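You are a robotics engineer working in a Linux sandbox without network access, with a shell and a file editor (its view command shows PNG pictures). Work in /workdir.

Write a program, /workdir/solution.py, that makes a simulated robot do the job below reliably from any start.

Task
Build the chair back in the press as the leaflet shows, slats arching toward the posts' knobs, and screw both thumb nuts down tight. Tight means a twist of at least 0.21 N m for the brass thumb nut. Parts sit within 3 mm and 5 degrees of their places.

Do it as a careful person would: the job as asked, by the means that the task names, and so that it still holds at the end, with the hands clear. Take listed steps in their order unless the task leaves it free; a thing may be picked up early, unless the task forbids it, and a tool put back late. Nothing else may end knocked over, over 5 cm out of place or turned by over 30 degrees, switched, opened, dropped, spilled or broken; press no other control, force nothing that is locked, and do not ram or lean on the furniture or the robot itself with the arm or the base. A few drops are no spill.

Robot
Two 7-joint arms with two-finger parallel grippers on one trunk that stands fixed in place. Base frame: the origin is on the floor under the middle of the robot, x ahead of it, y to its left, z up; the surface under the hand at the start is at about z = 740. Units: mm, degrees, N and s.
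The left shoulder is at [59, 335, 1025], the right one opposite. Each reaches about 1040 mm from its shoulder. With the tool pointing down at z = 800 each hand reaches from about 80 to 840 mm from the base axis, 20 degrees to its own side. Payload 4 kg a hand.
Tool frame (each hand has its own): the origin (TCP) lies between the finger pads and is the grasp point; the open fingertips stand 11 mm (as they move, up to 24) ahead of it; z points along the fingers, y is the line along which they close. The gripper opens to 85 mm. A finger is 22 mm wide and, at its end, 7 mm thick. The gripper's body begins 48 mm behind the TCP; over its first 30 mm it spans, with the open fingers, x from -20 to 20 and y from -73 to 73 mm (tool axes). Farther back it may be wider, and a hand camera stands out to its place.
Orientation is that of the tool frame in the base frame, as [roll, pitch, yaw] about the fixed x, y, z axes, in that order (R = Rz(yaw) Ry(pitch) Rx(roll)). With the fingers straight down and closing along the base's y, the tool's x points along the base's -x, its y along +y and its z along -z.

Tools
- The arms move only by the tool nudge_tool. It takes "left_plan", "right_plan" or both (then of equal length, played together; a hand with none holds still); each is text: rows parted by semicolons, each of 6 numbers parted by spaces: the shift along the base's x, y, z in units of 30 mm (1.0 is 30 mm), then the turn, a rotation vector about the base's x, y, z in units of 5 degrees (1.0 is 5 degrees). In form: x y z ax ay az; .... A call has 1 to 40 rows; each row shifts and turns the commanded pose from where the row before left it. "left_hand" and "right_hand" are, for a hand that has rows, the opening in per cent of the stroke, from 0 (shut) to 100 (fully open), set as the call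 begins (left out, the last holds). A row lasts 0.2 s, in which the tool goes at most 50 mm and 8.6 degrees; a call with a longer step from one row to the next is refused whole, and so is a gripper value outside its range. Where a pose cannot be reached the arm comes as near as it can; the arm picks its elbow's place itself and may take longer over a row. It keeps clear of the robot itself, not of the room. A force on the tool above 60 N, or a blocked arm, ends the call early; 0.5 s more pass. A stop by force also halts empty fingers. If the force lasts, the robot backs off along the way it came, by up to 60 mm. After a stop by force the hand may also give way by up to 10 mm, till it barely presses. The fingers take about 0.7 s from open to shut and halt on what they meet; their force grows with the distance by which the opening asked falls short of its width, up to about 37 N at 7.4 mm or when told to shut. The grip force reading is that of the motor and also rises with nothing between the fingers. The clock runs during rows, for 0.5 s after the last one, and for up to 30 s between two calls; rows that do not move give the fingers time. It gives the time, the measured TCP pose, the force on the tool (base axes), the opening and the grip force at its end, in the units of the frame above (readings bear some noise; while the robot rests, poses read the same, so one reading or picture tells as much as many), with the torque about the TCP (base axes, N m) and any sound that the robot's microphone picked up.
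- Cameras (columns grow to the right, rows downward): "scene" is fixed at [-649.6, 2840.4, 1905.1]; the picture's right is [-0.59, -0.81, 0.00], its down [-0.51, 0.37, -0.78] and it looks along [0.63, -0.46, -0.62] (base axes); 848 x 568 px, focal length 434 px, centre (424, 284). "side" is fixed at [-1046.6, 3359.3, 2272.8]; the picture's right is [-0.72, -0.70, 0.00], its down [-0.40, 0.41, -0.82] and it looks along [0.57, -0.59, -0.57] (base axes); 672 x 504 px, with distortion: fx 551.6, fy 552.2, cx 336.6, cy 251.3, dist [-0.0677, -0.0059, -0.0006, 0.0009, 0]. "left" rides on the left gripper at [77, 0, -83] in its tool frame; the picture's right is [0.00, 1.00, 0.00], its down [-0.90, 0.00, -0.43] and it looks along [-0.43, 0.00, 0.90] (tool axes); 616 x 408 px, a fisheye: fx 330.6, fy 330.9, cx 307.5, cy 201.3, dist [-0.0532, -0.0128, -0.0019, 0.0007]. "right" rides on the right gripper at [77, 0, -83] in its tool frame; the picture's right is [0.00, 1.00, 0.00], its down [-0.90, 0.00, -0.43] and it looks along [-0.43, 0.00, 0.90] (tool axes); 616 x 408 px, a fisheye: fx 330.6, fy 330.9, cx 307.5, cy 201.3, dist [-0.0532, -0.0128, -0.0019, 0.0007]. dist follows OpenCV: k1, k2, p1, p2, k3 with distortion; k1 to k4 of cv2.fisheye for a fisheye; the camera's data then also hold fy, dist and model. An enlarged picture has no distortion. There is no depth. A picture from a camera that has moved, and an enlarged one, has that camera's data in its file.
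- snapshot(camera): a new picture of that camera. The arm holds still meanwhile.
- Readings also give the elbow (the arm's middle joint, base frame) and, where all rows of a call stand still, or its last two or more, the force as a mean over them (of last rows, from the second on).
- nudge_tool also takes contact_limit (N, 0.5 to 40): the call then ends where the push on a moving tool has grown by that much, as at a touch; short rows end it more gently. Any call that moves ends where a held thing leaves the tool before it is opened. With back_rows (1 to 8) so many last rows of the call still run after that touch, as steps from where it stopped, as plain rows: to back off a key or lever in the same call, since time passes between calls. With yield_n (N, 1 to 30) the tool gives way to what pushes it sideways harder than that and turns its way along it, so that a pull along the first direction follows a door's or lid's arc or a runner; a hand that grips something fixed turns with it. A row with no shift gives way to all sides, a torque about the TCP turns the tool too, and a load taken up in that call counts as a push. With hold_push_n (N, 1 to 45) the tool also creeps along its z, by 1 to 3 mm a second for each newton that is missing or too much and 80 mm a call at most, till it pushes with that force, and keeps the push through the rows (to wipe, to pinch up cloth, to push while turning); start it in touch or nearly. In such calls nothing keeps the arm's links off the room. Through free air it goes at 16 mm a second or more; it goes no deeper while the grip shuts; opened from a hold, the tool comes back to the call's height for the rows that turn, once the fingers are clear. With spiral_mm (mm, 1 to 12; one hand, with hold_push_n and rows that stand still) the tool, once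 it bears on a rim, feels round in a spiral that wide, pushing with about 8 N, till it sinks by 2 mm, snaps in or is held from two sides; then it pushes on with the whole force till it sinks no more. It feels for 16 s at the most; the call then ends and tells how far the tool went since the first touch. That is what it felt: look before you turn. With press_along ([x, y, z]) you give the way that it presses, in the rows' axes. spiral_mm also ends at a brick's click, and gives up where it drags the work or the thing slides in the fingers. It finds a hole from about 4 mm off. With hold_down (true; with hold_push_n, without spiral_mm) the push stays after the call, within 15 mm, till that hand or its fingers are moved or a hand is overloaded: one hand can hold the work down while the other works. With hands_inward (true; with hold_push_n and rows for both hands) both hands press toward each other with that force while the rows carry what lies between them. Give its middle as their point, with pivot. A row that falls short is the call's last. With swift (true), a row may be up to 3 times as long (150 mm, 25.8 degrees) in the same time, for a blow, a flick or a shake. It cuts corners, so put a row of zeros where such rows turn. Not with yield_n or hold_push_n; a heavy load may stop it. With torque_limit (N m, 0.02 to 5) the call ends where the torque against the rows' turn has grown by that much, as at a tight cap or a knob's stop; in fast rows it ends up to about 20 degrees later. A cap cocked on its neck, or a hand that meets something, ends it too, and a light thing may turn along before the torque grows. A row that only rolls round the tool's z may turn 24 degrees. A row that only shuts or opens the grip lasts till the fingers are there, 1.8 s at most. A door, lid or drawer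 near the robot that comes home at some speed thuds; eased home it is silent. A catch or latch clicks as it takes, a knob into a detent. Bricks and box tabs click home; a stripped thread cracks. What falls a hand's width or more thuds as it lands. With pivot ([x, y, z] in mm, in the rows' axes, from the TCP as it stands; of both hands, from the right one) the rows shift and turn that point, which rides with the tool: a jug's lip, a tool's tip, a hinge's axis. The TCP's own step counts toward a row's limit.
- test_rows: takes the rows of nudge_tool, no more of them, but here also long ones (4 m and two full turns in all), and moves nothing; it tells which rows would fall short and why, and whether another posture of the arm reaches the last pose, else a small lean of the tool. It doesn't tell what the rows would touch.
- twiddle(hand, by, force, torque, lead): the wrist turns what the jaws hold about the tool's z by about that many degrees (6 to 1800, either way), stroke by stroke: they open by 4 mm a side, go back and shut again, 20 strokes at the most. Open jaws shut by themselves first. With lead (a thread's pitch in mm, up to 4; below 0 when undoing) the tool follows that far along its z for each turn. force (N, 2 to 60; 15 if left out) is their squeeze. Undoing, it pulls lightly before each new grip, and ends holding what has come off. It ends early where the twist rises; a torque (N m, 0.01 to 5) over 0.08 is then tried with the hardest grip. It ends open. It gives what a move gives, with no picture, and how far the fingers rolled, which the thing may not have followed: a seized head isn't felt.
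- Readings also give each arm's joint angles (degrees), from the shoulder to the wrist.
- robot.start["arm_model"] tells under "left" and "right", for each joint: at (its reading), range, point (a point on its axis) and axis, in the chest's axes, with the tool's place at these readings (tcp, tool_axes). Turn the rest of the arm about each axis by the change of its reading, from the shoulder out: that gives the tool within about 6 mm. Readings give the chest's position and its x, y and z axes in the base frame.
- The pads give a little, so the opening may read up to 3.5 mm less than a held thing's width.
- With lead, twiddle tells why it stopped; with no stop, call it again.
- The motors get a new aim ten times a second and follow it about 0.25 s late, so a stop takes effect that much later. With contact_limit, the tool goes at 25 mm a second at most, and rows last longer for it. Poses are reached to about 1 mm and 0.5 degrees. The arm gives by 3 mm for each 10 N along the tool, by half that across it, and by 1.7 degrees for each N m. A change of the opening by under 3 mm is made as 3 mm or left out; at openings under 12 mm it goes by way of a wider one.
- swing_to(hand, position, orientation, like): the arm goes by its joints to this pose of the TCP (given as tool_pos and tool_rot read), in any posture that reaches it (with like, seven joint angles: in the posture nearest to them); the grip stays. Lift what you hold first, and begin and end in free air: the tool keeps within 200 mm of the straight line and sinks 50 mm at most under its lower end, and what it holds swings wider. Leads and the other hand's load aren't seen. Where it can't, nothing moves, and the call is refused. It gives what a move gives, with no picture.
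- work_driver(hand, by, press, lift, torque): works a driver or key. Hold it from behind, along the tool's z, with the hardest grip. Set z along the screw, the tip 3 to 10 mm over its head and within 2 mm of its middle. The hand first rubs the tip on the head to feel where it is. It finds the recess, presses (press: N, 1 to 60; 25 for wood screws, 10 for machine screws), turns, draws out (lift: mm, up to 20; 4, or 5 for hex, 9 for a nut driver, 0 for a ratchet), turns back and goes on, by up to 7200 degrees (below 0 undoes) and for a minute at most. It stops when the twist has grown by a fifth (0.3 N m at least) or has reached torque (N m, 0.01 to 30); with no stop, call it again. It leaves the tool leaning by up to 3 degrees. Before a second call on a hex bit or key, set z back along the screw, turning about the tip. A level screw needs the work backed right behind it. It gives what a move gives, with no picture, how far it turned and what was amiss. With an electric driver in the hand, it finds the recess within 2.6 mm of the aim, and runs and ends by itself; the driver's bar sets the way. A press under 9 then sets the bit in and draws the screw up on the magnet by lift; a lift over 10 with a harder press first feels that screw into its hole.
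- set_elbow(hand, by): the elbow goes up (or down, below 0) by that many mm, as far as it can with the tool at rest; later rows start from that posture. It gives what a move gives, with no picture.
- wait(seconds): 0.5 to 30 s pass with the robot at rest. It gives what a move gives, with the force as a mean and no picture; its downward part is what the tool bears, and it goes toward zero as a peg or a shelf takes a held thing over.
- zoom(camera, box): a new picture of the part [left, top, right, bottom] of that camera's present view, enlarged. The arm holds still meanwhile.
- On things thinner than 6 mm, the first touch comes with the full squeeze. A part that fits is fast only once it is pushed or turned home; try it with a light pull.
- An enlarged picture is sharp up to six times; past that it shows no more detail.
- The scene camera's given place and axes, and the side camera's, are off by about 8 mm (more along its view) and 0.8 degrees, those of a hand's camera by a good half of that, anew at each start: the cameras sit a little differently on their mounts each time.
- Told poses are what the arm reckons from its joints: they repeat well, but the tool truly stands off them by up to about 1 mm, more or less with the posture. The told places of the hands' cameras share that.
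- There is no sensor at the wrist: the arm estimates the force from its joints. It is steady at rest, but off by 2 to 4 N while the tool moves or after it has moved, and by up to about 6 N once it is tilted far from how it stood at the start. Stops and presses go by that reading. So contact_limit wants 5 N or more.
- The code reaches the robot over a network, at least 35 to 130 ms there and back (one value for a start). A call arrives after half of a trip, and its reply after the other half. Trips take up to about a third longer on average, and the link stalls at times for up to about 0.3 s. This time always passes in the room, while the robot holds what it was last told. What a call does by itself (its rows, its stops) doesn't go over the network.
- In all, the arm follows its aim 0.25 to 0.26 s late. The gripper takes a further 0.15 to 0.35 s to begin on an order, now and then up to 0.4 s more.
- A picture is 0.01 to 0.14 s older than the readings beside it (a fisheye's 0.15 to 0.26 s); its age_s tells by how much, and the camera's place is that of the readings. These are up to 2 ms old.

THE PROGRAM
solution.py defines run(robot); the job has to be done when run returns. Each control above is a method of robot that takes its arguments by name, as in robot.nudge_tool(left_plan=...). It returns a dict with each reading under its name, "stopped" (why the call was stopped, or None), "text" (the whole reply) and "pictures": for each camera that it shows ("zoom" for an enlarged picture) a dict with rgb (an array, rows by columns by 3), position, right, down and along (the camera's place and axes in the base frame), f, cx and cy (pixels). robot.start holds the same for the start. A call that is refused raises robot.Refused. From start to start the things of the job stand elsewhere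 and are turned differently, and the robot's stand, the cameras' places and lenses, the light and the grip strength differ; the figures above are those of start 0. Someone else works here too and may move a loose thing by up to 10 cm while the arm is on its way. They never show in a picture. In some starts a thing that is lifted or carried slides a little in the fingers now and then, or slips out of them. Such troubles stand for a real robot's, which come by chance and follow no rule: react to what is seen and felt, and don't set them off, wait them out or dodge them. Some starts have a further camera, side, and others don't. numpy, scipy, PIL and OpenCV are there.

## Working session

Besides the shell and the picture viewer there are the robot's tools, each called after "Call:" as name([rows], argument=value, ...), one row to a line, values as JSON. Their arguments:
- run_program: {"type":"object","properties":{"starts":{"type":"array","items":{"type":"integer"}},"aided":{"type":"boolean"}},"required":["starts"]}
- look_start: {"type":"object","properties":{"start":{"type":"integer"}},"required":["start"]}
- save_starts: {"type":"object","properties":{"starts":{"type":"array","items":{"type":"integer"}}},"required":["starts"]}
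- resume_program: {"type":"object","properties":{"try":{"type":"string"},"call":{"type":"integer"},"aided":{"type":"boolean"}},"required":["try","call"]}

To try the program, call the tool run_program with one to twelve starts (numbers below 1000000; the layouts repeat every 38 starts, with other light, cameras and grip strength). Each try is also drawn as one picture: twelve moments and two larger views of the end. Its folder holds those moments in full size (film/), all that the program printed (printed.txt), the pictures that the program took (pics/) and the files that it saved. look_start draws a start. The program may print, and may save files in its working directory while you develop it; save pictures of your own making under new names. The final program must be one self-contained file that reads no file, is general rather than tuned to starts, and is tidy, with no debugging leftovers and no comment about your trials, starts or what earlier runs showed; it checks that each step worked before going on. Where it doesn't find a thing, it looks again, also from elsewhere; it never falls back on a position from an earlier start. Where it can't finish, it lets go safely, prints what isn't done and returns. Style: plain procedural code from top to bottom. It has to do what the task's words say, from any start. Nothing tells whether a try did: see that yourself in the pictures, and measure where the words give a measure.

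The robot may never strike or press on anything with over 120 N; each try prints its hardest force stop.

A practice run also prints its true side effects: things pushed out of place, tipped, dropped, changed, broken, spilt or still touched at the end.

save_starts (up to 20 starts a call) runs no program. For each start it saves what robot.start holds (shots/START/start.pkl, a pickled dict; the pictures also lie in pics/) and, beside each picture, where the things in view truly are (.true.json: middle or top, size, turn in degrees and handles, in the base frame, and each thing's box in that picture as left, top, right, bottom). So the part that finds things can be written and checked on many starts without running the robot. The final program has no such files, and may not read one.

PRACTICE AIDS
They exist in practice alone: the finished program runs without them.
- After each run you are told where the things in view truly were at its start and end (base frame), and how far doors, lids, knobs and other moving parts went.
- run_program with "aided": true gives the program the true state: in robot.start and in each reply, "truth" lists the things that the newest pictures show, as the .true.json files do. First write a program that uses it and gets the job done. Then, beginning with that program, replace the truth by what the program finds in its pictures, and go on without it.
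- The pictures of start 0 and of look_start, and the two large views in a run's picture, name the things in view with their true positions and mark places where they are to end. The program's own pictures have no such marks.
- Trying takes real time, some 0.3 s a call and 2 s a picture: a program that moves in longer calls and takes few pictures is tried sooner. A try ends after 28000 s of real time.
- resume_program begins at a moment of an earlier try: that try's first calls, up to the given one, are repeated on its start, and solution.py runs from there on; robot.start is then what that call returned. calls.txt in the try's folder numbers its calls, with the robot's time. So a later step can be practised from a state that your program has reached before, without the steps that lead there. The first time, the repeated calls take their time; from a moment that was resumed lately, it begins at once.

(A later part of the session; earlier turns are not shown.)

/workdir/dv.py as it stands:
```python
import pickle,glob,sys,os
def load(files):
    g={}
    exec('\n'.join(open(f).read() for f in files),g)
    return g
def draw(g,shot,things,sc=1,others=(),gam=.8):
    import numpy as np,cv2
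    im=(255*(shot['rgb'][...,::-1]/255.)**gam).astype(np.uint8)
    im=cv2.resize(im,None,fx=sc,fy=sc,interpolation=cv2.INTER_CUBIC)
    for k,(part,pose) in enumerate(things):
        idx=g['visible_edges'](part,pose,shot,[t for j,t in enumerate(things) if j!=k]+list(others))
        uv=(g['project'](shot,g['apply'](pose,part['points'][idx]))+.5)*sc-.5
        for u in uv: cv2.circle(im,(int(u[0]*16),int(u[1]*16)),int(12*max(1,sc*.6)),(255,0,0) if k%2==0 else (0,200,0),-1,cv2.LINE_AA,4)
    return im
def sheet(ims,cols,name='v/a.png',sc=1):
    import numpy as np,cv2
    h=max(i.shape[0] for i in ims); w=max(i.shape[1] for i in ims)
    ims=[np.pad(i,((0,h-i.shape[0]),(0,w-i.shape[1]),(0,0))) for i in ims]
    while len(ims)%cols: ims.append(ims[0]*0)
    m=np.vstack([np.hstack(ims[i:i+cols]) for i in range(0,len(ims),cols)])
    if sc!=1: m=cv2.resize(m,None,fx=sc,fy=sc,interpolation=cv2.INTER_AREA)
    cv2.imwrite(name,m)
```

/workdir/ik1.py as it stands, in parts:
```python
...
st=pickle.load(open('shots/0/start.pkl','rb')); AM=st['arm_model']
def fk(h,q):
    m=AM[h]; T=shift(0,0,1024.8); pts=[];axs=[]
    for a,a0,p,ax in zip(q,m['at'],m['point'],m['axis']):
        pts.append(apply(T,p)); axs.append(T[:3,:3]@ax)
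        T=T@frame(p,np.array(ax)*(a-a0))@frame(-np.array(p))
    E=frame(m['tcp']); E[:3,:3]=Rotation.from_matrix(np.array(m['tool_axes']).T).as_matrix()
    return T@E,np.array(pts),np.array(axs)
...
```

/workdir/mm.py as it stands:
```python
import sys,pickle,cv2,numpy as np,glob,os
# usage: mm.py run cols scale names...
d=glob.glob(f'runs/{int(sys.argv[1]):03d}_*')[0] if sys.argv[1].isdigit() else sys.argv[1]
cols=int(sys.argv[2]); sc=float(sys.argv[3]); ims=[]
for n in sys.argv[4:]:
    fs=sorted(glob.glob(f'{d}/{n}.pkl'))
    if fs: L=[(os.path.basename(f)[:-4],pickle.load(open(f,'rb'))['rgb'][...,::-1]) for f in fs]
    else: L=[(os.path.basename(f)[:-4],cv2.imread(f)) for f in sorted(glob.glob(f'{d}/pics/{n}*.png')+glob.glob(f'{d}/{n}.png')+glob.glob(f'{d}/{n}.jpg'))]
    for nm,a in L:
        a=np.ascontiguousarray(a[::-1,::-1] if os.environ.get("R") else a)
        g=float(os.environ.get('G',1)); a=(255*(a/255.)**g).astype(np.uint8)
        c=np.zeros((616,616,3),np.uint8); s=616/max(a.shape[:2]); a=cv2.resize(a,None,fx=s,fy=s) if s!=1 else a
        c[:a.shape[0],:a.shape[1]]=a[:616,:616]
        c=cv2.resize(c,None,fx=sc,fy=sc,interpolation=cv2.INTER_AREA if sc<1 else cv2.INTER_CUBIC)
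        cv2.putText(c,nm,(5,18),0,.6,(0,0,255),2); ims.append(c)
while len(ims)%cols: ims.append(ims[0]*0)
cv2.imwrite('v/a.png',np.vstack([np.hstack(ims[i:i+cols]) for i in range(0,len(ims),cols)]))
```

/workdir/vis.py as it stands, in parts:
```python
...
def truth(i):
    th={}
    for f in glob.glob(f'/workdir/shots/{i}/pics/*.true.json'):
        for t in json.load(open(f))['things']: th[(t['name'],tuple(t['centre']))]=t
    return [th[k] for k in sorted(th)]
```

View /workdir/start0/pics/000_right.png

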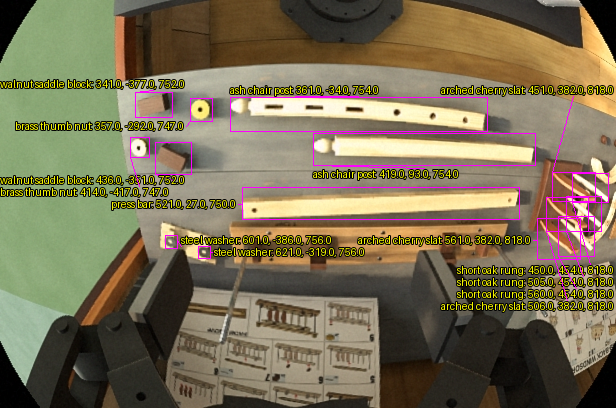

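View /workdir/start0/pics/000_scene.png

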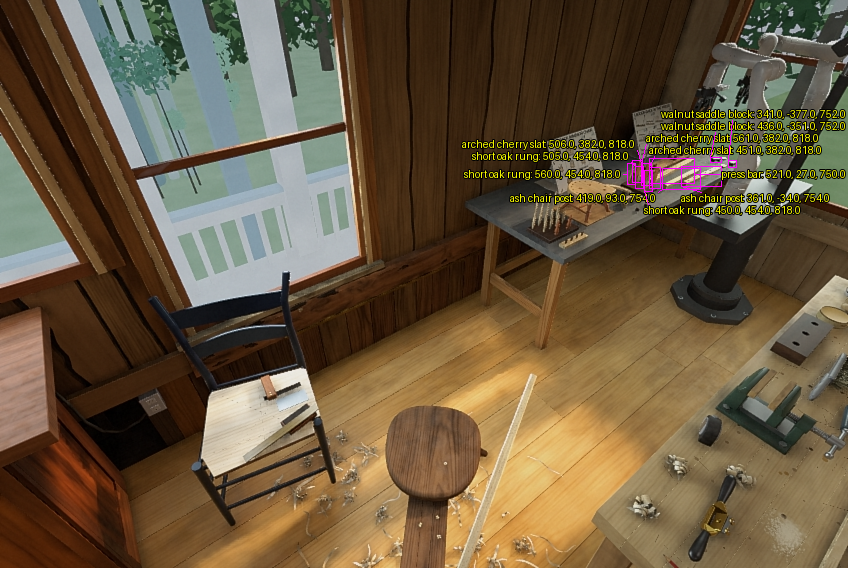

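```bash
cd /workdir; ls runs/004_start0 runs/005_start0 runs/006_start0 runs/007_start0 v; python3 - <<'E'
from vis import *
for i in range(38):
    th=truth(i)
    d={}
    for t in th: d.setdefault(t['name'],[]).append(t)
    f=lambda n:' '.join('(%d,%d,%d%s)'%(t['centre'][0],t['centre'][1],t['yaw'],'f' if t['tilt']>90 else '') for t in d.get(n,[]))
    print(i,'P',f('ash chair post'),'B',f('press bar'),'S',f('walnut saddle block'),'W',f('steel washer'),'N',f('brass thumb nut'),'sl',f('arched cherry slat').split(' ')[len(d.get('arched cherry slat',[]))//2] if 'arched cherry slat' in d else '', len(d.get('short oak rung',[])))
E
```

```text
runs/004_start0:
calls.txt
film
film.png
leaf.pkl
leaf0.pkl
leaf1.pkl
leaf2.pkl
leaf3.pkl
leaf4.pkl
leaf5.pkl
nut0.pkl
pics
po0.pkl
po1.pkl
po2.pkl
po3.pkl
pr.pkl
pr0.pkl
pr1.pkl
pr2.pkl
pr3.pkl
pr4.pkl
printed.txt
rack0.pkl
rack1.pkl
rack2.pkl
sad0.pkl
sad1.pkl
solution.py
wash.pkl

runs/005_start0:
L_ov.pkl
P00.pkl
P01.pkl
P02.pkl
P03.pkl
P04.pkl
P05.pkl
P06.pkl
P07.pkl
P08.pkl
P09.pkl
P10.pkl
P11.pkl
P12.pkl
P13.pkl
P15.pkl
R_ov.pkl
calls.txt
film
film.png
grip_side.pkl
grip_top0.pkl
grip_top40.pkl
nut.pkl
pics
printed.txt
rk0.pkl
rk1.pkl
rk2.pkl
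rk3.pkl
rk4.pkl
sad0.pkl
sad1.pkl
solution.py

runs/006_start0:
a.pkl
a1.pkl
b.pkl
b1.pkl
c.pkl
c1.pkl
calls.txt
film
film.png
pics
printed.txt
sc.pkl
sd.pkl
solution.py

runs/007_start0:
calls.txt
film
film.png
held.pkl
hover.pkl
pics
printed.txt
r_after.pkl
r_done.pkl
r_hover.pkl
r_in.pkl
r_own.pkl
r_push.pkl
seated.pkl
solution.py

v:
a.png
b.png
c.png
m0.png
m16.png
m24.png
m32.png
m8.png
0 P (361,-34,-92) (419,93,-89f) B (521,27,-88) S (341,-377,-174) (436,-351,-29) W (601,-386,-107) (621,-319,-107) N (357,-292,-87) (414,-417,-67) sl (506,382,-90) 3
1 P (561,-47,-90) (624,-101,-91f) B (691,-89,-91) S (527,-366,-126) (542,-288,-94) W (769,-412,-103) (785,-344,-103) N (503,-145,-143) (633,-411,-8) sl (651,301,-105) 3
2 P (465,-40,95) (573,-22,-89f) B (634,12,-91) S (416,-373,2) (472,-301,-94) W (656,-400,-102) (670,-331,-102) N (503,-415,46) (569,-384,-174) sl (505,329,-93) 3
3 P (454,49,-96) (523,-13,-91f) B (579,-18,-90) S (501,-353,95) (503,-277,-51) W (652,-395,-95) (658,-326,-95) N (577,-347,-102) (730,-393,175) sl (540,347,-68) 3
4 P (485,-1,-88) (593,-47,-91f) B (661,-56,-88) S (625,-392,-90) (873,-462,-132) W (719,-436,-98) (728,-367,-98) N (507,-468,-125) (594,-328,54) sl (577,311,-120) 3
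5 P (468,-48,-91) (528,-47,-90f) B (573,-42,-90) S (466,-348,120) (542,-360,77) W (665,-384,-73) (685,-451,-73) N (640,-6,-25) (777,-457,-102) sl (685,266,-88) 3
6 P (398,-19,-85) (488,-65,-94f) B (564,-45,-92) S (361,-285,-178) (404,-417,169) W (601,-362,-88) (604,-432,-88) N (427,-319,143) (498,-391,-171) sl (574,298,-69) 3
7 P (513,-23,-89) (583,-66,-85f) B (670,-4,-90) S (554,-320,115) (646,-318,59) W (753,-310,-88) (756,-380,-88) N (462,-127,89) (826,-294,-55) sl (677,367,-99) 3
8 P (370,-21,-88) (440,-75,-89f) B (509,-116,-86) S (411,-406,55) (757,-498,-99) W (545,-419,-88) (547,-489,-88) N (337,-326,-27) (382,-484,-21) sl (536,262,-60) 3
9 P (376,-82,-91) (480,5,-80f) B (575,-28,-89) S (384,-367,162) (471,-295,105) W (624,-373,-83) (633,-443,-83) N (474,-451,38) (539,-368,130) sl (608,281,-84) 3
10 P (390,56,91) (486,24,-90f) B (564,-20,-96) S (402,-233,-53) (442,-307,34) W (558,-326,-81) (570,-395,-81) N (476,-380,108) (682,-307,-85) sl (489,339,-73) 3
11 P (530,37,-89) (611,39,-90f) B (672,-22,-89) S (531,-281,-147) (538,-389,56) W (708,-332,-78) (722,-400,-78) N (464,-88,77) (611,-256,91) sl (630,345,-84) 3
12 P (399,-7,97) (486,-4,-91f) B (573,-8,-95) S (450,-369,75) (479,-268,-25) W (616,-354,-81) (626,-423,-81) N (539,-414,160) (704,-402,91) sl (566,331,-83) 3
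13 P (353,-40,83) (432,-39,-90f) B (511,-22,84) S (375,-372,-166) (475,-390,-133) W (558,-445,-90) (558,-375,-90) N (377,-438,-151) (628,-411,66) sl (593,302,-73) 3
14 P (463,65,-84) (533,-20,-91f) B (611,0,-95) S (530,-277,-170) (632,-412,72) W (718,-404,-97) (726,-335,-97) N (444,-355,-71) (474,-256,79) sl (509,355,-89) 3
15 P (504,-17,89) (571,-143,-96f) B (642,-41,-90) S (476,-441,-114) (553,-462,-57) W (695,-415,-100) (707,-346,-100) N (585,-398,97) (800,-324,142) sl (569,311,-111) 3
16 P (344,-65,-95) (422,-13,-91f) B (485,-20,-89) S (447,-367,13) (515,-376,116) W (602,-434,-113) (629,-370,-113) N (317,-358,31) (380,-419,141) sl (508,291,-99) 3
17 P (354,-54,-83) (429,-67,-91f) B (489,-70,-89) S (425,-416,22) (545,-116,-8) W (558,-445,-90) (558,-375,-90) N (493,-462,160) (633,-328,-134) sl (421,310,-82) 3
18 P (503,-14,-88) (565,-34,-93f) B (657,-117,-97) S (525,-363,-89) (573,-504,-79) W (706,-510,-92) (708,-440,-92) N (625,-425,-151) (637,-494,-90) sl (626,222,-95) 3
19 P (342,73,-85) (428,3,-90f) B (481,-60,-90) S (352,-220,97) (468,-416,-101) W (602,-332,-72) (623,-398,-72) N (402,-375,-168) (454,-360,87) sl (511,366,-124) 3
20 P (493,83,-89) (575,72,-94f) B (643,-32,-89) S (624,-379,-66) (784,-387,15) W (710,-313,-86) (715,-382,-86) N (538,-282,70) (554,-367,-17) sl (616,348,-108) 3
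21 P (449,257,83) (530,-8,-89f) B (605,-23,-96) S (514,-389,1) (776,-261,29) W (658,-395,-90) (658,-325,-90) N (503,-314,58) (588,-396,-1) sl (663,350,-122) 3
22 P (370,18,-89) (420,-26,-90f) B (527,20,-92) S (343,-372,124) (355,-247,-10) W (526,-357,-94) (531,-287,-94) N (409,-350,-112) (436,-288,-97) sl (441,338,-80) 3
23 P (497,-13,-89) (581,-29,-98f) B (669,-117,-92) S (526,-442,-112) (619,-515,-15) W (744,-496,-114) (773,-432,-114) N (562,-503,115) (578,-367,17) sl (614,252,-112) 3
24 P (353,-105,-87) (463,51,-90f) B (522,-10,-93) S (340,-387,97) (482,-318,154) W (606,-412,-92) (609,-343,-92) N (402,-376,111) (426,-208,-99) sl (553,336,-106) 3
25 P (466,49,-91) (551,-101,-79f) B (643,-24,-91) S (415,-45,-7) (759,-279,-20) W (658,-395,-90) (658,-325,-90) N (427,-298,-52) (485,-411,121) sl (538,358,-63) 3
26 P (478,70,-88) (565,-39,-90f) B (638,-14,-91) S (460,-345,-21) (509,-259,171) W (621,-403,-96) (629,-334,-96) N (457,-191,111) (505,-412,2) sl (527,340,-78) 3
27 P (455,35,-98) (552,-75,-92f) B (611,-24,-91) S (489,-269,6) (576,-326,-127) W (740,-360,-81) (751,-429,-81) N (524,-399,-178) (589,-416,161) sl (629,321,-66) 3
28 P (452,-19,-85) (535,27,-91f) B (590,14,-90) S (435,-313,-179) (516,-403,-83) W (712,-369,-96) (719,-299,-96) N (531,-326,-64) (644,-232,107) sl (570,336,-75) 3
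29 P (358,-81,-86) (428,-42,-87f) B (491,-59,-89) S (412,-355,123) (491,-442,51) W (583,-429,-93) (587,-359,-93) N (336,-429,-158) (653,-392,12) sl (429,321,-82) 3
30 P (388,-138,-89) (462,-42,-87f) B (533,-81,-92) S (415,-442,157) (519,-419,36) W (615,-423,-91) (616,-353,-91) N (684,-461,-122) (685,-351,52) sl (486,303,-109) 3
31 P (350,60,-92) (424,-77,-88f) B (502,-8,-87) S (331,-378,-164) (525,-341,16) W (597,-319,-72) (618,-386,-72) N (408,-342,-81) (690,-332,101) sl (417,339,-103) 3
32 P (397,-119,-92) (460,-44,-90f) B (540,-50,-93) S (428,-423,61) (473,-354,-107) W (613,-354,-87) (617,-424,-87) N (531,-416,120) (690,-444,-42) sl (504,301,-111) 3
33 P (446,-88,-95) (542,-61,-92f) B (624,-122,-93) S (470,-483,25) (545,-449,158) W (655,-435,-89) (657,-505,-89) N (454,-333,51) (730,-384,56) sl (517,260,-91) 3
34 P (462,22,-94) (521,-8,-90f) B (598,-2,-94) S (438,-364,108) (525,-410,-147) W (616,-309,-75) (634,-377,-75) N (508,-332,-125) (812,-408,90) sl (510,316,-89) 3
35 P (443,-17,100) (542,-32,-90f) B (610,52,-92) S (421,-396,-149) (748,-317,-37) W (598,-291,-71) (621,-357,-71) N (484,-301,-109) (501,-389,46) sl (600,357,-89) 3
36 P (391,113,-95) (468,45,-91f) B (529,-30,-91) S (425,-410,-156) (456,-267,74) W (661,-343,-80) (672,-412,-80) N (502,-359,47) (593,-237,172) sl (565,349,-58) 3
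37 P (456,91,-90) (513,-40,-90f) B (605,7,-96) S (437,-164,-2) (479,-392,-98) W (666,-325,-75) (684,-392,-75) N (507,-317,-146) (577,-399,32) sl (586,378,-79) 3
```

```bash
cd /workdir; R=1 python3 mm.py 4 3 0.9 leaf0 leaf1 leaf2 leaf3 leaf4 leaf5; cp v/a.png v/b.png; python3 mm.py 5 3 0.9 grip_side grip_top0 grip_top40 nut sad0 rk0
```

```text
(no output)
```

View /workdir/v/b.png

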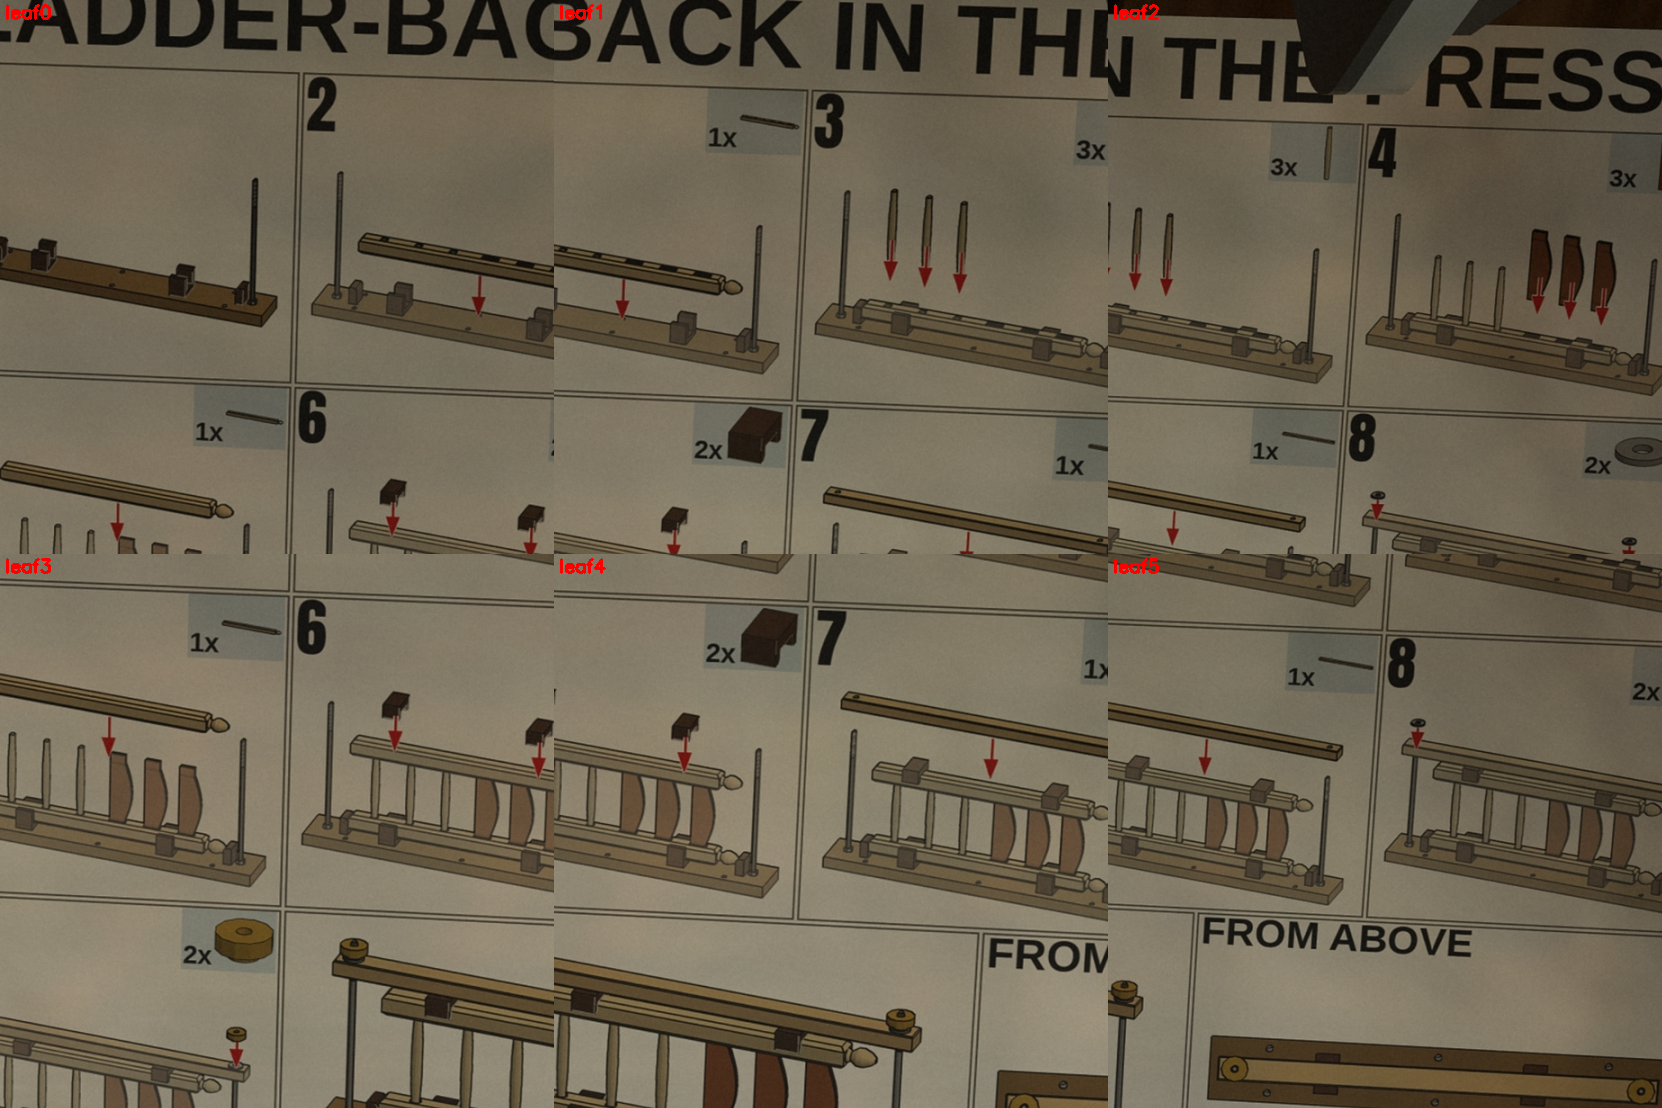

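View /workdir/v/a.png

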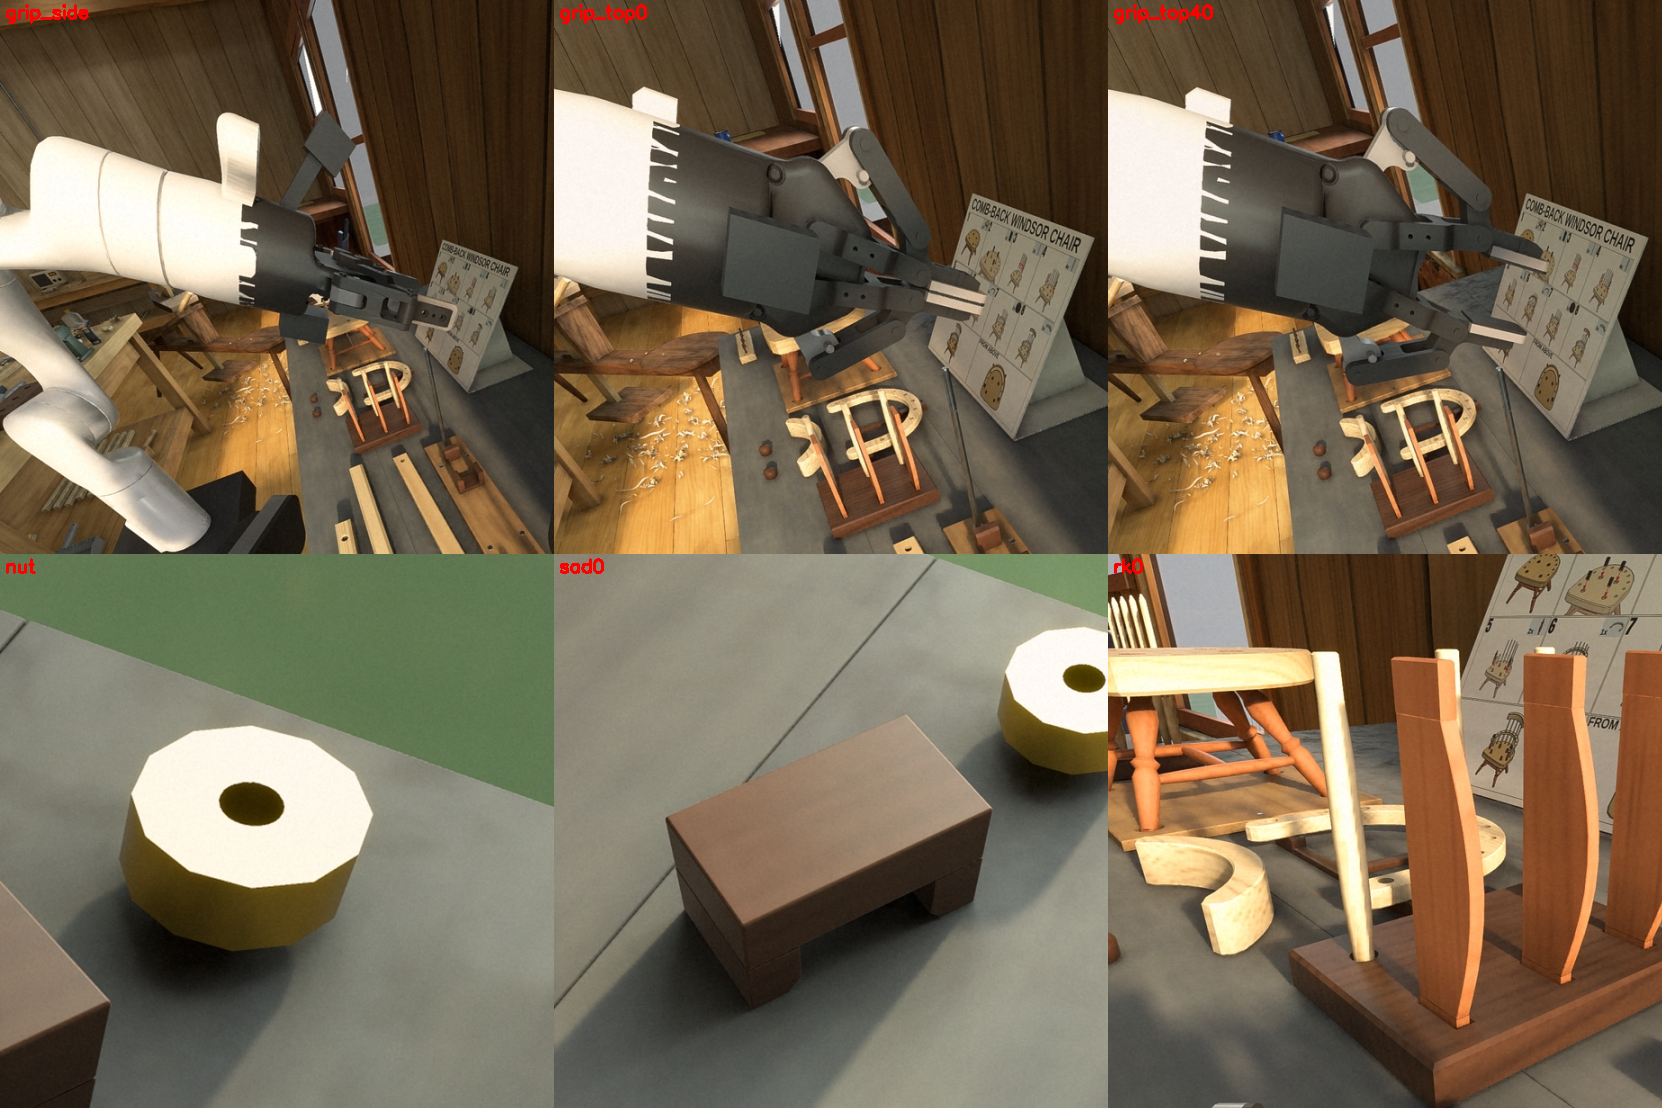

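```bash
cd /workdir; cut -c1-210 runs/007_start0/printed.txt | head -90; python3 - <<'E'
from ik1 import *
np.set_printoptions(precision=3,suppress=True)
for h in ('left','right'):
    T,p,a=fk(h,np.zeros(7)); print(T); print(np.c_[p,a]); print(AM[h]['range'])
print(st.keys())
E
```

```text
   left 8.3 [479.7, 329.8, 1100.4] [-179.7, -20.1, -0.2] F [0.6, -1.6, 0.9] T [0.53, 0.09, 0.15] w 85.1 0.1 J [-11.9, 0.8, -12.1, 99.1, 0.5, 59.9, -0.1] None
   right 15.6 [361.0, -34.1, 999.7] [-179.8, -0.1, 88.2] F [0.1, -0.3, -0.4] T [0.12, 0.14, -0.16] w 85.1 0.0 J [2.2, 32.9, -67.5, 92.1, 30.9, 76.2, 14.1] None
   right 17.2 [360.4, -33.4, 800.0] [179.9, 0.2, 88.1] F [1.2, -0.1, 1.5] T [0.14, 0.33, 0.0] w 47.4 0.1 J [11.9, 47.9, -51.5, 108.7, 50.1, 49.5, -1.8] None
   right 17.9 [361.1, -34.5, 767.2] [179.8, 0.2, 88.1] F [0.5, -0.5, 1.2] T [0.15, 0.17, -0.2] w 47.4 0.1 J [14.0, 50.7, -47.6, 109.9, 54.0, 45.3, -4.7] None
   right 18.6 [361.2, -34.4, 767.4] [-179.8, -0.2, 88.1] F [1.2, -0.4, 1.2] T [0.17, 0.28, -0.15] w 47.4 0.0 J [13.4, 50.8, -47.9, 109.9, 53.7, 45.1, -4.2] None
   right 19.4 [360.1, -33.7, 767.3] [-179.8, -0.2, 88.1] F [1.1, -0.8, 0.7] T [0.27, 0.28, -0.2] w 47.4 0.0 J [13.6, 50.8, -47.9, 109.9, 53.7, 45.1, -4.3] None
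   right 21.7 [360.6, -34.0, 766.9] [179.9, 0.0, 88.0] F [0.4, 0.8, 3.7] T [-0.25, 0.22, -0.26] w 28.1 37.1 J [13.9, 50.7, -47.6, 109.9, 54.0, 45.0, -4.7] None
   right 22.9 [360.9, -34.1, 850.5] [179.8, -0.2, 88.6] F [-0.1, 0.4, -1.8] T [-0.07, 0.22, -0.29] w 28.1 36.5 J [8.5, 43.3, -56.7, 106.4, 44.4, 55.3, 3.1] None
held [144, 183, 475, 407] 1.35 times; it has an f, cx and cy of its own 444.9 302.8 129.5 (616, 616, 3)
   right 24.9 [603.4, 3.1, 829.2] [-179.8, 0.1, 89.5] F [-0.4, 0.2, -1.0] T [-0.12, 0.12, -0.13] w 28.1 36.5 J [13.2, 65.3, -51.9, 55.5, 47.1, 77.1, 34.6] None
   right 25.6 [602.9, 2.5, 830.0] [-179.8, 0.2, 90.0] F [0.0, 0.4, -1.5] T [-0.18, 0.14, -0.2] w 28.1 37.0 J [13.1, 65.2, -51.9, 55.7, 47.1, 77.2, 35.0] None
   right 26.4 [602.7, 2.2, 830.4] [179.9, -0.2, 90.5] F [0.3, 0.4, -1.3] T [-0.19, 0.2, -0.2] w 28.1 37.2 J [12.7, 64.9, -52.1, 56.5, 47.2, 76.5, 35.3] None
hover [130, 181, 482, 407] 1.24 times; it has an f, cx and cy of its own 408.9 311.5 141.6 (616, 616, 3)
   right 28.9 [602.9, 2.4, 794.6] [179.9, -0.6, 90.2] F [1.7, 1.1, 1.1] T [-0.01, 0.31, -0.31] w 28.1 36.8 J [12.5, 67.1, -50.6, 58.6, 48.0, 72.2, 34.1] stopped in row 8 (right hand): the force on the tool chan
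      > stopped in row 8 (right hand): the force on the tool changed by as much as was asked; the commanded pose now lies on the row's line, as far along as the tool got
   right 30.6 [602.9, 2.6, 794.6] [179.8, 0.1, 90.2] F [0.9, 0.7, 2.0] T [-0.07, 0.17, -0.04] w 46.2 0.1 J [13.1, 67.2, -50.3, 58.2, 48.1, 72.8, 34.0] None
   right 31.7 [602.5, 2.0, 900.3] [179.9, -0.5, 90.2] F [0.6, -0.1, 0.9] T [0.18, 0.16, -0.03] w 46.2 0.0 J [13.9, 60.1, -51.9, 51.3, 43.1, 83.5, 38.2] None
   right 33.5 [532.1, -62.8, 932.1] [177.2, -26.7, 71.4] F [1.5, -1.2, 0.8] T [0.18, 0.42, -0.12] w 46.2 0.0 J [-19.9, 43.0, -64.0, 99.8, 36.9, 38.7, 16.8] stopped in row 7 (right hand): the arm was blocked (up
seated [199, 0, 427, 150] 2.14 times; it has an f, cx and cy of its own 708.9 290.9 636.5 (616, 616, 3)
      T {'name': 'ash chair post', 'centre': [603.0, 3.0, 782.0], 'size': [414.0, 28.0, 28.0], 'yaw': -90.0, 'tilt': 0, 'foot_top_z': [768.0, 796.0]}
      T {'name': 'ash chair post', 'centre': [419.0, 93.0, 754.0], 'size': [414.0, 28.0, 28.0], 'yaw': -89.0, 'tilt': 180, 'foot_top_z': [740.0, 768.0]}
   right 35.2 [529.8, -57.1, 934.9] [176.3, -27.5, 73.8] F [1.2, -1.7, 0.0] T [0.3, 0.44, 0.19] w 46.2 0.1 J [-18.4, 40.8, -60.5, 100.2, 31.3, 36.2, 23.0] stopped in row 2 (right hand): the arm was blocked (upp
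   left 36.9 [449.8, 453.8, 930.1] [179.9, -24.8, -0.2] F [0.1, -1.2, 1.8] T [0.48, 0.12, 0.37] w 30.3 0.2 J [-36.5, 10.4, -12.1, 126.4, -22.2, 22.3, 44.3] None
   left 37.9 [449.3, 453.2, 885.1] [180.0, -24.9, 0.3] F [1.5, -0.2, 1.9] T [0.31, 0.23, 0.26] w 30.3 0.1 J [-39.1, 17.0, -16.5, 130.7, -27.0, 11.3, 49.5] None
   left 38.6 [450.6, 454.6, 885.1] [179.8, -25.3, -0.1] F [1.5, -0.8, 1.3] T [0.37, 0.19, 0.34] w 30.3 0.0 J [-41.6, 17.4, -18.6, 130.6, -27.8, 11.1, 51.3] None
   left 39.4 [450.5, 453.7, 885.1] [180.0, -25.0, -0.2] F [1.0, -0.7, 1.0] T [0.33, 0.14, 0.31] w 30.3 0.0 J [-39.6, 17.1, -16.9, 130.4, -26.9, 11.5, 50.0] None
   left 41.5 [450.5, 453.7, 885.2] [-179.9, -25.0, -0.2] F [1.2, -0.5, 1.2] T [0.3, 0.16, 0.3] w 10.7 36.5 J [-39.6, 17.1, -16.9, 130.4, -26.9, 11.5, 50.0] None
   left 42.5 [449.4, 454.3, 935.0] [-179.9, -25.1, 0.3] F [2.4, 0.2, 1.0] T [0.21, 0.32, 0.23] w 10.4 37.3 J [-35.5, 9.6, -11.0, 126.3, -21.9, 22.8, 43.3] None
   left 43.6 [449.8, 454.0, 1040.0] [-179.9, -24.8, -0.2] F [-0.7, -0.3, -0.4] T [0.28, -0.04, 0.3] w 10.4 36.3 J [-33.9, 0.2, -8.2, 113.2, -14.9, 45.0, 34.5] None
   left 45.7 [501.1, 169.3, 1039.0] [179.9, -25.1, 0.1] F [1.3, 0.8, 0.2] T [0.12, 0.39, 0.13] w 10.4 36.5 J [1.2, 10.1, -30.4, 103.9, 23.9, 47.6, -43.5] None
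   left 46.9 [602.8, 169.2, 1001.5] [179.8, -25.1, 0.0] F [0.5, -0.4, -1.9] T [0.37, -0.21, 0.22] w 10.4 36.6 J [1.7, 24.6, -28.0, 92.6, 30.8, 45.8, -43.2] None
   left 47.8 [602.8, 169.6, 935.0] [-179.9, -24.9, -0.1] F [0.0, -0.4, -0.2] T [0.3, -0.02, 0.46] w 10.4 37.0 J [5.3, 28.8, -23.0, 98.7, 36.3, 36.2, -49.7] None
   left 48.5 [603.1, 169.9, 935.9] [-179.9, -24.8, -0.1] F [-0.3, -0.6, -0.8] T [0.33, -0.1, 0.45] w 10.4 36.9 J [5.2, 28.8, -23.1, 98.6, 36.2, 36.5, -49.6] None
   left 49.3 [603.9, 168.9, 936.4] [-179.8, -25.6, -0.1] F [-0.3, -0.6, -2.0] T [0.31, -0.12, 0.38] w 10.4 36.6 J [6.0, 28.5, -22.3, 99.2, 37.2, 35.6, -50.8] None
r_hover [268, 0, 328, 15] 6.95 times; it has an f, cx and cy of its own 2297.9 386.9 1881.2 (616, 616, 3)
r_own [267, 208, 348, 288] 6.95 times; it has an f, cx and cy of its own 2297.9 307.8 -26.4 (616, 616, 3)
   left 50.4 [603.2, 169.6, 931.7] [-179.8, -25.5, -0.1] F [0.1, 0.2, -2.8] T [0.18, -0.14, 0.29] w 10.4 36.4 J [6.2, 28.8, -21.9, 99.6, 37.5, 34.9, -51.2] None
      > hardest press of base, trunk or arm so far: 69 N
   left 51.3 [603.4, 169.6, 927.9] [-179.8, -25.5, -0.1] F [0.6, 0.6, -1.7] T [0.24, 0.03, 0.27] w 10.4 36.7 J [6.5, 29.1, -21.6, 99.9, 37.8, 34.4, -51.6] None
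      > hardest press of base, trunk or arm so far: 69 N
   left 52.2 [603.4, 169.4, 924.6] [-179.8, -25.5, -0.1] F [0.4, -0.1, -2.0] T [0.31, -0.17, 0.4] w 10.4 36.5 J [6.8, 29.3, -21.2, 100.2, 38.3, 33.8, -52.1] None
      > hardest press of base, trunk or arm so far: 69 N
   left 53.2 [602.8, 168.9, 920.5] [-179.7, -25.5, -0.2] F [0.5, 0.5, -1.8] T [0.29, -0.12, 0.33] w 10.4 37.0 J [7.2, 29.6, -20.7, 100.6, 38.7, 33.2, -52.7] None
      > hardest press of base, trunk or arm so far: 69 N
   left 54.1 [603.4, 169.1, 917.9] [-179.7, -25.6, -0.2] F [-0.2, 0.0, 1.0] T [0.47, -0.18, 0.44] w 10.4 37.2 J [7.4, 29.8, -20.4, 100.7, 39.0, 32.8, -52.9] None
      > hardest press of base, trunk or arm so far: 69 N
   left 55.1 [603.9, 168.9, 917.8] [-179.8, -25.9, -0.2] F [0.0, -0.2, 6.2] T [0.55, -0.18, 0.44] w 10.4 37.4 J [7.6, 29.8, -20.0, 100.9, 39.3, 32.3, -53.3] None
      > hardest press of base, trunk or arm so far: 69 N
r_in [269, 0, 329, 15] 6.95 times; it has an f, cx and cy of its own 2297.9 378.7 1880.7 (616, 616, 3)
   left 56.1 [605.0, 168.5, 917.9] [-179.8, -26.0, -0.1] F [0.2, 1.0, 9.7] T [0.47, -0.19, 0.35] w 10.7 36.5 J [7.8, 29.8, -19.9, 100.9, 39.4, 32.1, -53.5] None
      > hardest press of base, trunk or arm so far: 69 N
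   left 57.2 [604.9, 168.4, 917.9] [-179.9, -26.0, -0.1] F [0.4, 0.5, 9.6] T [0.5, -0.17, 0.37] w 10.7 37.0 J [7.7, 29.8, -19.9, 100.9, 39.4, 32.1, -53.4] None
      > hardest press of base, trunk or arm so far: 69 N
   left 58.1 [605.4, 168.4, 917.7] [-179.9, -26.2, -0.1] F [0.7, 0.5, 13.4] T [0.49, -0.15, 0.37] w 10.7 36.6 J [7.9, 29.8, -19.7, 101.0, 39.6, 31.8, -53.7] None
      > hardest press of base, trunk or arm so far: 69 N
   left 59.3 [605.4, 168.2, 917.7] [-179.9, -26.2, -0.1] F [0.5, 0.5, 13.0] T [0.48, -0.15, 0.36] w 10.7 36.0 J [7.9, 29.8, -19.7, 101.0, 39.6, 31.8, -53.7] None
      > hardest press of base, trunk or arm so far: 69 N
   left 60.2 [604.8, 168.5, 917.9] [180.0, -26.1, -0.1] F [1.5, -0.4, 6.6] T [0.46, -0.22, 0.39] w 10.7 36.5 J [7.7, 29.8, -19.9, 101.0, 39.3, 31.9, -53.4] None
      > hardest press of base, trunk or arm so far: 69 N
   left 62.6 [604.7, 168.4, 918.1] [-179.9, -26.0, -0.1] F [0.6, -0.4, -3.0] T [0.41, -0.21, 0.35] w 29.2 0.0 J [7.7, 29.7, -19.9, 101.0, 39.2, 32.0, -53.3] None
   left 63.5 [587.9, 169.9, 972.7] [-179.9, -24.1, 0.1] F [1.4, -1.0, -0.5] T [0.34, 0.11, 0.24] w 29.2 0.0 J [3.9, 24.9, -25.3, 97.1, 31.5, 41.9, -45.6] None
r_done [202, 0, 399, 50] 2.53 times; it has an f, cx and cy of its own 835.1 331.9 833.0 (616, 616, 3)
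      T {'name': 'short oak rung', 'centre': [603.0, 170.0, 851.0], 'size': [13.0, 13.0, 138.0], 'yaw': -90.0, 'tilt': 0, 'foot_top_z': [782.0, 920.0]}
      T {'name': 'short oak rung', 'centre': [505.0, 454.0, 818.0], 'size': [13.0, 13.0, 138.0], 'yaw': -90.0, 'tilt': 0, 'foot_top_z': [749.0, 887.0]}
      T {'name': 'short oak rung', 'centre': [560.0, 454.0, 818.0], 'size': [13.0, 13.0, 138.0], 'yaw': -90.0, 'tilt': 0, 'foot_top_z': [749.0, 887.0]}
   left 65.5 [589.0, 170.4, 973.4] [180.0, -24.1, 0.2] F [1.2, -0.9, 0.1] T [0.2, 0.15, 0.2] w 0.0 26.5 J [3.8, 24.9, -25.3, 96.8, 31.4, 42.1, -45.4] None
   left 66.4 [574.1, 169.5, 979.7] [179.8, -25.3, 0.2] F [1.6, -0.3, -0.4] T [0.32, 0.11, 0.21] w 0.0 26.8 J [4.2, 22.2, -25.1, 100.1, 31.7, 40.3, -47.0] None
   left 67.4 [575.3, 168.5, 924.8] [-179.9, -24.9, -0.3] F [2.2, -1.4, 2.1] T [0.46, 0.43, 0.18] w 0.0 26.5 J [7.8, 26.5, -20.6, 104.5, 37.2, 32.6, -52.8] None
   left 68.1 [576.9, 169.2, 924.5] [-179.9, -24.8, -0.3] F [2.2, -1.1, 2.2] T [0.34, 0.39, 0.11] w 0.0 26.0 J [7.6, 26.7, -20.7, 104.2, 37.1, 32.7, -52.6] None
      > hardest press of base, trunk or arm so far: 69 N
   left 68.8 [578.2, 169.4, 924.4] [-179.9, -24.8, -0.3] F [2.5, -1.7, 1.9] T [0.42, 0.43, 0.25] w 0.0 26.8 J [7.5, 26.8, -20.7, 104.0, 37.1, 32.8, -52.4] None
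      > hardest press of base, trunk or arm so far: 69 N
   left 69.6 [579.4, 168.8, 924.7] [-179.9, -24.8, -0.3] F [2.6, -2.0, 2.1] T [0.4, 0.43, 0.23] w 0.0 26.8 J [7.6, 27.0, -20.7, 103.7, 37.0, 32.9, -52.4] None
      > hardest press of base, trunk or arm so far: 69 N
   left 70.3 [581.0, 168.8, 924.6] [-179.9, -24.8, -0.3] F [2.0, -1.6, 1.9] T [0.42, 0.34, 0.24] w 0.0 26.1 J [7.5, 27.1, -20.7, 103.5, 37.0, 33.0, -52.2] None
      > hardest press of base, trunk or arm so far: 69 N
   left 71.1 [583.2, 169.0, 924.8] [-179.9, -24.8, -0.3] F [1.0, -1.2, 1.3] T [0.42, 0.15, 0.23] w 0.0 26.0 J [7.4, 27.3, -20.7, 103.1, 36.9, 33.1, -51.9] None
      > hardest press of base, trunk or arm so far: 69 N
   left 71.8 [584.6, 169.1, 924.6] [-179.9, -24.8, -0.3] F [1.2, -0.9, 0.6] T [0.35, 0.16, 0.27] w 0.0 26.3 J [7.3, 27.5, -20.8, 102.9, 36.9, 33.2, -51.8] None
      > hardest press of base, trunk or arm so far: 69 N
   left 72.5 [585.8, 169.7, 924.8] [-179.9, -24.8, -0.3] F [1.3, -0.8, 0.0] T [0.29, 0.11, 0.29] w 0.0 26.4 J [7.2, 27.6, -20.8, 102.6, 36.8, 33.3, -51.6] None
      > hardest press of base, trunk or arm so far: 69 N
   left 73.3 [586.9, 168.6, 924.9] [-179.9, -24.8, -0.3] F [1.0, -0.7, -0.6] T [0.38, 0.09, 0.24] w 0.0 26.6 J [7.3, 27.8, -20.8, 102.4, 36.8, 33.4, -51.6] None
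      > hardest press of base, trunk or arm so far: 69 N
r_push [202, 0, 399, 50] 2.53 times; it has an f, cx and cy of its own 835.1 331.9 833.0 (616, 616, 3)
      T {'name': 'short oak rung', 'centre': [608.0, 169.0, 851.0], 'size': [13.0, 13.0, 138.0], 'yaw': -90.0, 'tilt': 4, 'foot_top_z': [782.0, 920.0]}
      T {'name': 'short oak rung', 'centre': [505.0, 454.0, 818.0], 'size': [13.0, 13.0, 138.0], 'yaw': -90.0, 'tilt': 0, 'foot_top_z': [749.0, 887.0]}
      T {'name': 'short oak rung', 'centre': [560.0, 454.0, 818.0], 'size': [13.0, 13.0, 138.0], 'yaw': -90.0, 'tilt': 0, 'foot_top_z': [749.0, 887.0]}
   left 74.2 [572.4, 168.8, 924.7] [-179.9, -24.9, -0.3] F [2.5, -1.1, -0.3] T [0.43, 0.45, 0.27] w 0.0 26.7 J [8.1, 26.2, -20.3, 105.0, 37.1, 32.3, -53.0] None
      > hardest press of base, trunk or arm so far: 69 N
[[  -1.       0.       0.      59.951]
 [  -0.      -1.       0.     328.635]
 [   0.       0.       1.    2069.351]
 [   0.       0.       0.       1.   ]]
[[  60.     330.     896.4      0.       0.      -1.   ]
 [  60.042  335.413 1024.8      0.       1.       0.   ]
 [  60.05   341.764 1235.184    0.       0.       1.   ]
 [  60.059  335.376 1445.523   -0.       1.      -0.   ]
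 [  60.004  328.952 1653.93     0.       0.       1.   ]
 [  60.014  328.814 1759.85    -0.       1.      -0.   ]
 [  59.99   328.64  1927.351    0.       0.       1.   ]]
[[-175.0, 175.0], [-126.0, 126.0], [-175.0, 175.0], [2.0, 145.0], [-175.0, 175.0], [-117.0, 117.0], [-175.0, 175.0]]
[[  -1.      -0.      -0.      60.056]
 [   0.      -1.       0.    -328.632]
 [  -0.       0.       1.    2069.456]
 [   0.       0.       0.       1.   ]]
[[  60.    -330.     896.4      0.       0.       1.   ]
 [  59.993 -335.385 1024.8      0.       1.       0.   ]
 [  60.012 -341.76  1235.226    0.      -0.      -1.   ]
 [  60.021 -335.426 1445.6      0.       1.       0.   ]
 [  59.991 -328.977 1654.007    0.       0.      -1.   ]
 [  60.036 -328.825 1759.956    0.       1.      -0.   ]
 [  60.054 -328.605 1927.356    0.      -0.      -1.   ]]
[[-175.0, 175.0], [-126.0, 126.0], [-175.0, 175.0], [2.0, 145.0], [-175.0, 175.0], [-117.0, 117.0], [-175.0, 175.0]]
dict_keys(['stopped', 'text', 'clock', 'left_tool_pos', 'left_tool_rot', 'left_force', 'left_ft_torque', 'left_gripper_width', 'left_grasp_force', 'left_joint angles', 'left_elbow', 'right_tool_pos', 'right_tool_rot', 'right_force', 'right_ft_torque', 'right_gripper_width', 'right_grasp_force', 'right_joint angles', 'right_elbow', 'chest position', 'chest axes', 'pictures', 'arm_model'])
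```

```bash
cd /workdir; python3 - <<'E'
import pickle,cv2,numpy as np
ims=[]
for n in ['grip_side','grip_top40']:
    a=pickle.load(open(f'runs/005_start0/{n}.pkl','rb'))['rgb'][90:450,180:560,::-1]
    ims.append(cv2.resize((255*(a/255.)**.6).astype(np.uint8),None,fx=2.2,fy=2.2,interpolation=cv2.INTER_CUBIC))
cv2.imwrite('v/a.png',np.hstack(ims))
E
grep -n "grip_side" -B6 -A6 runs/005_start0/printed.txt | cut -c1-200; head -c 1500 runs/007_start0/calls.txt
```

```text
1-   left 8.2 [450.1, 329.9, 1149.9] [179.9, -20.0, 0.2] F [0.2, -0.6, 0.6] T [0.39, 0.02, 0.15] w 85.1 0.1 J [-20.5, -3.8, -18.3, 94.3, -2.0, 69.4, 2.2] None
2-   right 15.4 [449.3, -200.1, 1149.9] [179.8, -19.9, -0.1] F [1.0, -0.2, 0.8] T [0.02, 0.38, -0.18] w 85.1 0.1 J [-88.6, -29.6, -69.5, 89.6, -33.4, 81.1, 16.2] None
3-   left 18.9 [560.1, 61.3, 1129.9] [-179.8, -60.0, 0.0] F [-0.7, 0.4, 0.2] T [0.15, 0.0, 0.26] w 85.1 0.1 J [23.4, 13.7, -31.4, 107.1, 81.3, 50.2, -103.6] None
4-   right 22.7 [472.6, -193.1, 1150.1] [-148.2, -70.8, 38.2] F [0.6, -4.8, -0.1] T [0.17, 0.25, 0.05] w 85.1 0.0 J [-49.2, 17.0, -30.7, 113.5, -69.4, 75.8, 115.4] stopped in row 12 (right hand): the 
5:grip_side [66, 0, 402, 226] 1.16 times; it has an f, cx and cy of its own 381.9 481.2 489.8 (616, 616, 3)
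6-   left 26.1 [559.0, 59.7, 1130.3] [-179.8, -60.0, 0.0] F [0.0, -0.8, -0.1] T [0.24, 0.07, 0.39] w 0.0 29.6 J [23.6, 13.7, -31.4, 107.0, 81.2, 50.4, -103.6] None
7-   left 32.6 [560.6, 59.9, 1130.0] [119.9, 0.0, 90.1] F [-0.8, 0.8, 1.7] T [0.52, 0.35, 0.35] w 0.0 29.5 J [108.7, 29.8, 86.9, 109.5, 8.6, 15.5, -134.9] None
8-grip_top0 [134, 0, 382, 194] 1.86 times; it has an f, cx and cy of its own 614.1 448.2 574.5 (616, 616, 3)
9-   left 34.8 [560.6, 59.4, 1130.1] [119.9, 0.0, 90.1] F [-0.7, 1.3, 1.6] T [0.52, 0.32, 0.22] w 34.0 0.1 J [108.7, 29.8, 86.8, 109.5, 8.7, 15.5, -134.9] None
10-grip_top40 [134, 0, 382, 194] 1.86 times; it has an f, cx and cy of its own 614.1 448.2 574.5 (616, 616, 3)
11-   left 38.7 [450.1, 330.3, 1149.8] [179.9, -20.1, -0.1] F [2.0, -1.3, 0.5] T [0.52, 0.27, 0.43] w 34.0 0.0 J [142.2, 6.2, 151.4, 95.9, -6.5, 69.8, 10.1] None
1 8.3 s swing_to
2 15.6 s swing_to
3 17.2 s nudge_tool
4 17.9 s nudge_tool
5 18.6 s nudge_tool
6 19.4 s nudge_tool
7 21.7 s nudge_tool
8 22.9 s nudge_tool
9 22.9 s zoom
10 24.9 s nudge_tool
11 25.6 s nudge_tool
12 26.4 s nudge_tool
13 26.4 s zoom
14 28.9 s nudge_tool
15 30.6 s nudge_tool
16 31.7 s nudge_tool
17 33.5 s nudge_tool
18 33.6 s zoom
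19 35.2 s nudge_tool
20 36.9 s nudge_tool
21 37.9 s nudge_tool
22 38.6 s nudge_tool
23 39.4 s nudge_tool
24 41.5 s nudge_tool
25 42.5 s nudge_tool
26 43.6 s nudge_tool
27 45.7 s nudge_tool
28 46.9 s nudge_tool
29 47.8 s nudge_tool
30 48.5 s nudge_tool
31 49.3 s nudge_tool
32 49.3 s zoom
33 49.4 s zoom
34 50.4 s nudge_tool
35 51.3 s nudge_tool
36 52.2 s nudge_tool
37 53.2 s nudge_tool
38 54.1 s nudge_tool
39 55.1 s nudge_tool
40 55.1 s zoom
41 56.1 s nudge_tool
42 57.2 s nudge_tool
43 58.1 s nudge_tool
44 59.3 s nudge_tool
45 60.2 s nudge_tool
46 62.6 s nudge_tool
47 63.5 s nudge_tool
48 63.6 s zoom
49 65.5 s nudge_tool
50 66.4 s nudge_tool
51 67.4 s nudge_tool
52 68.1 s nudge_tool
53 68.8 s nudge_tool
54 69.6 s nudge_tool
55 70.3 s nudge_tool
56 71.1 s nudge_tool
57 71.8 s nudge_tool
58 72.5 s nudge_tool
59 73.3 s nudge_tool
60 73.3 s zoom
61 74.2 s nudge_tool
62 74.3 s zoom
```

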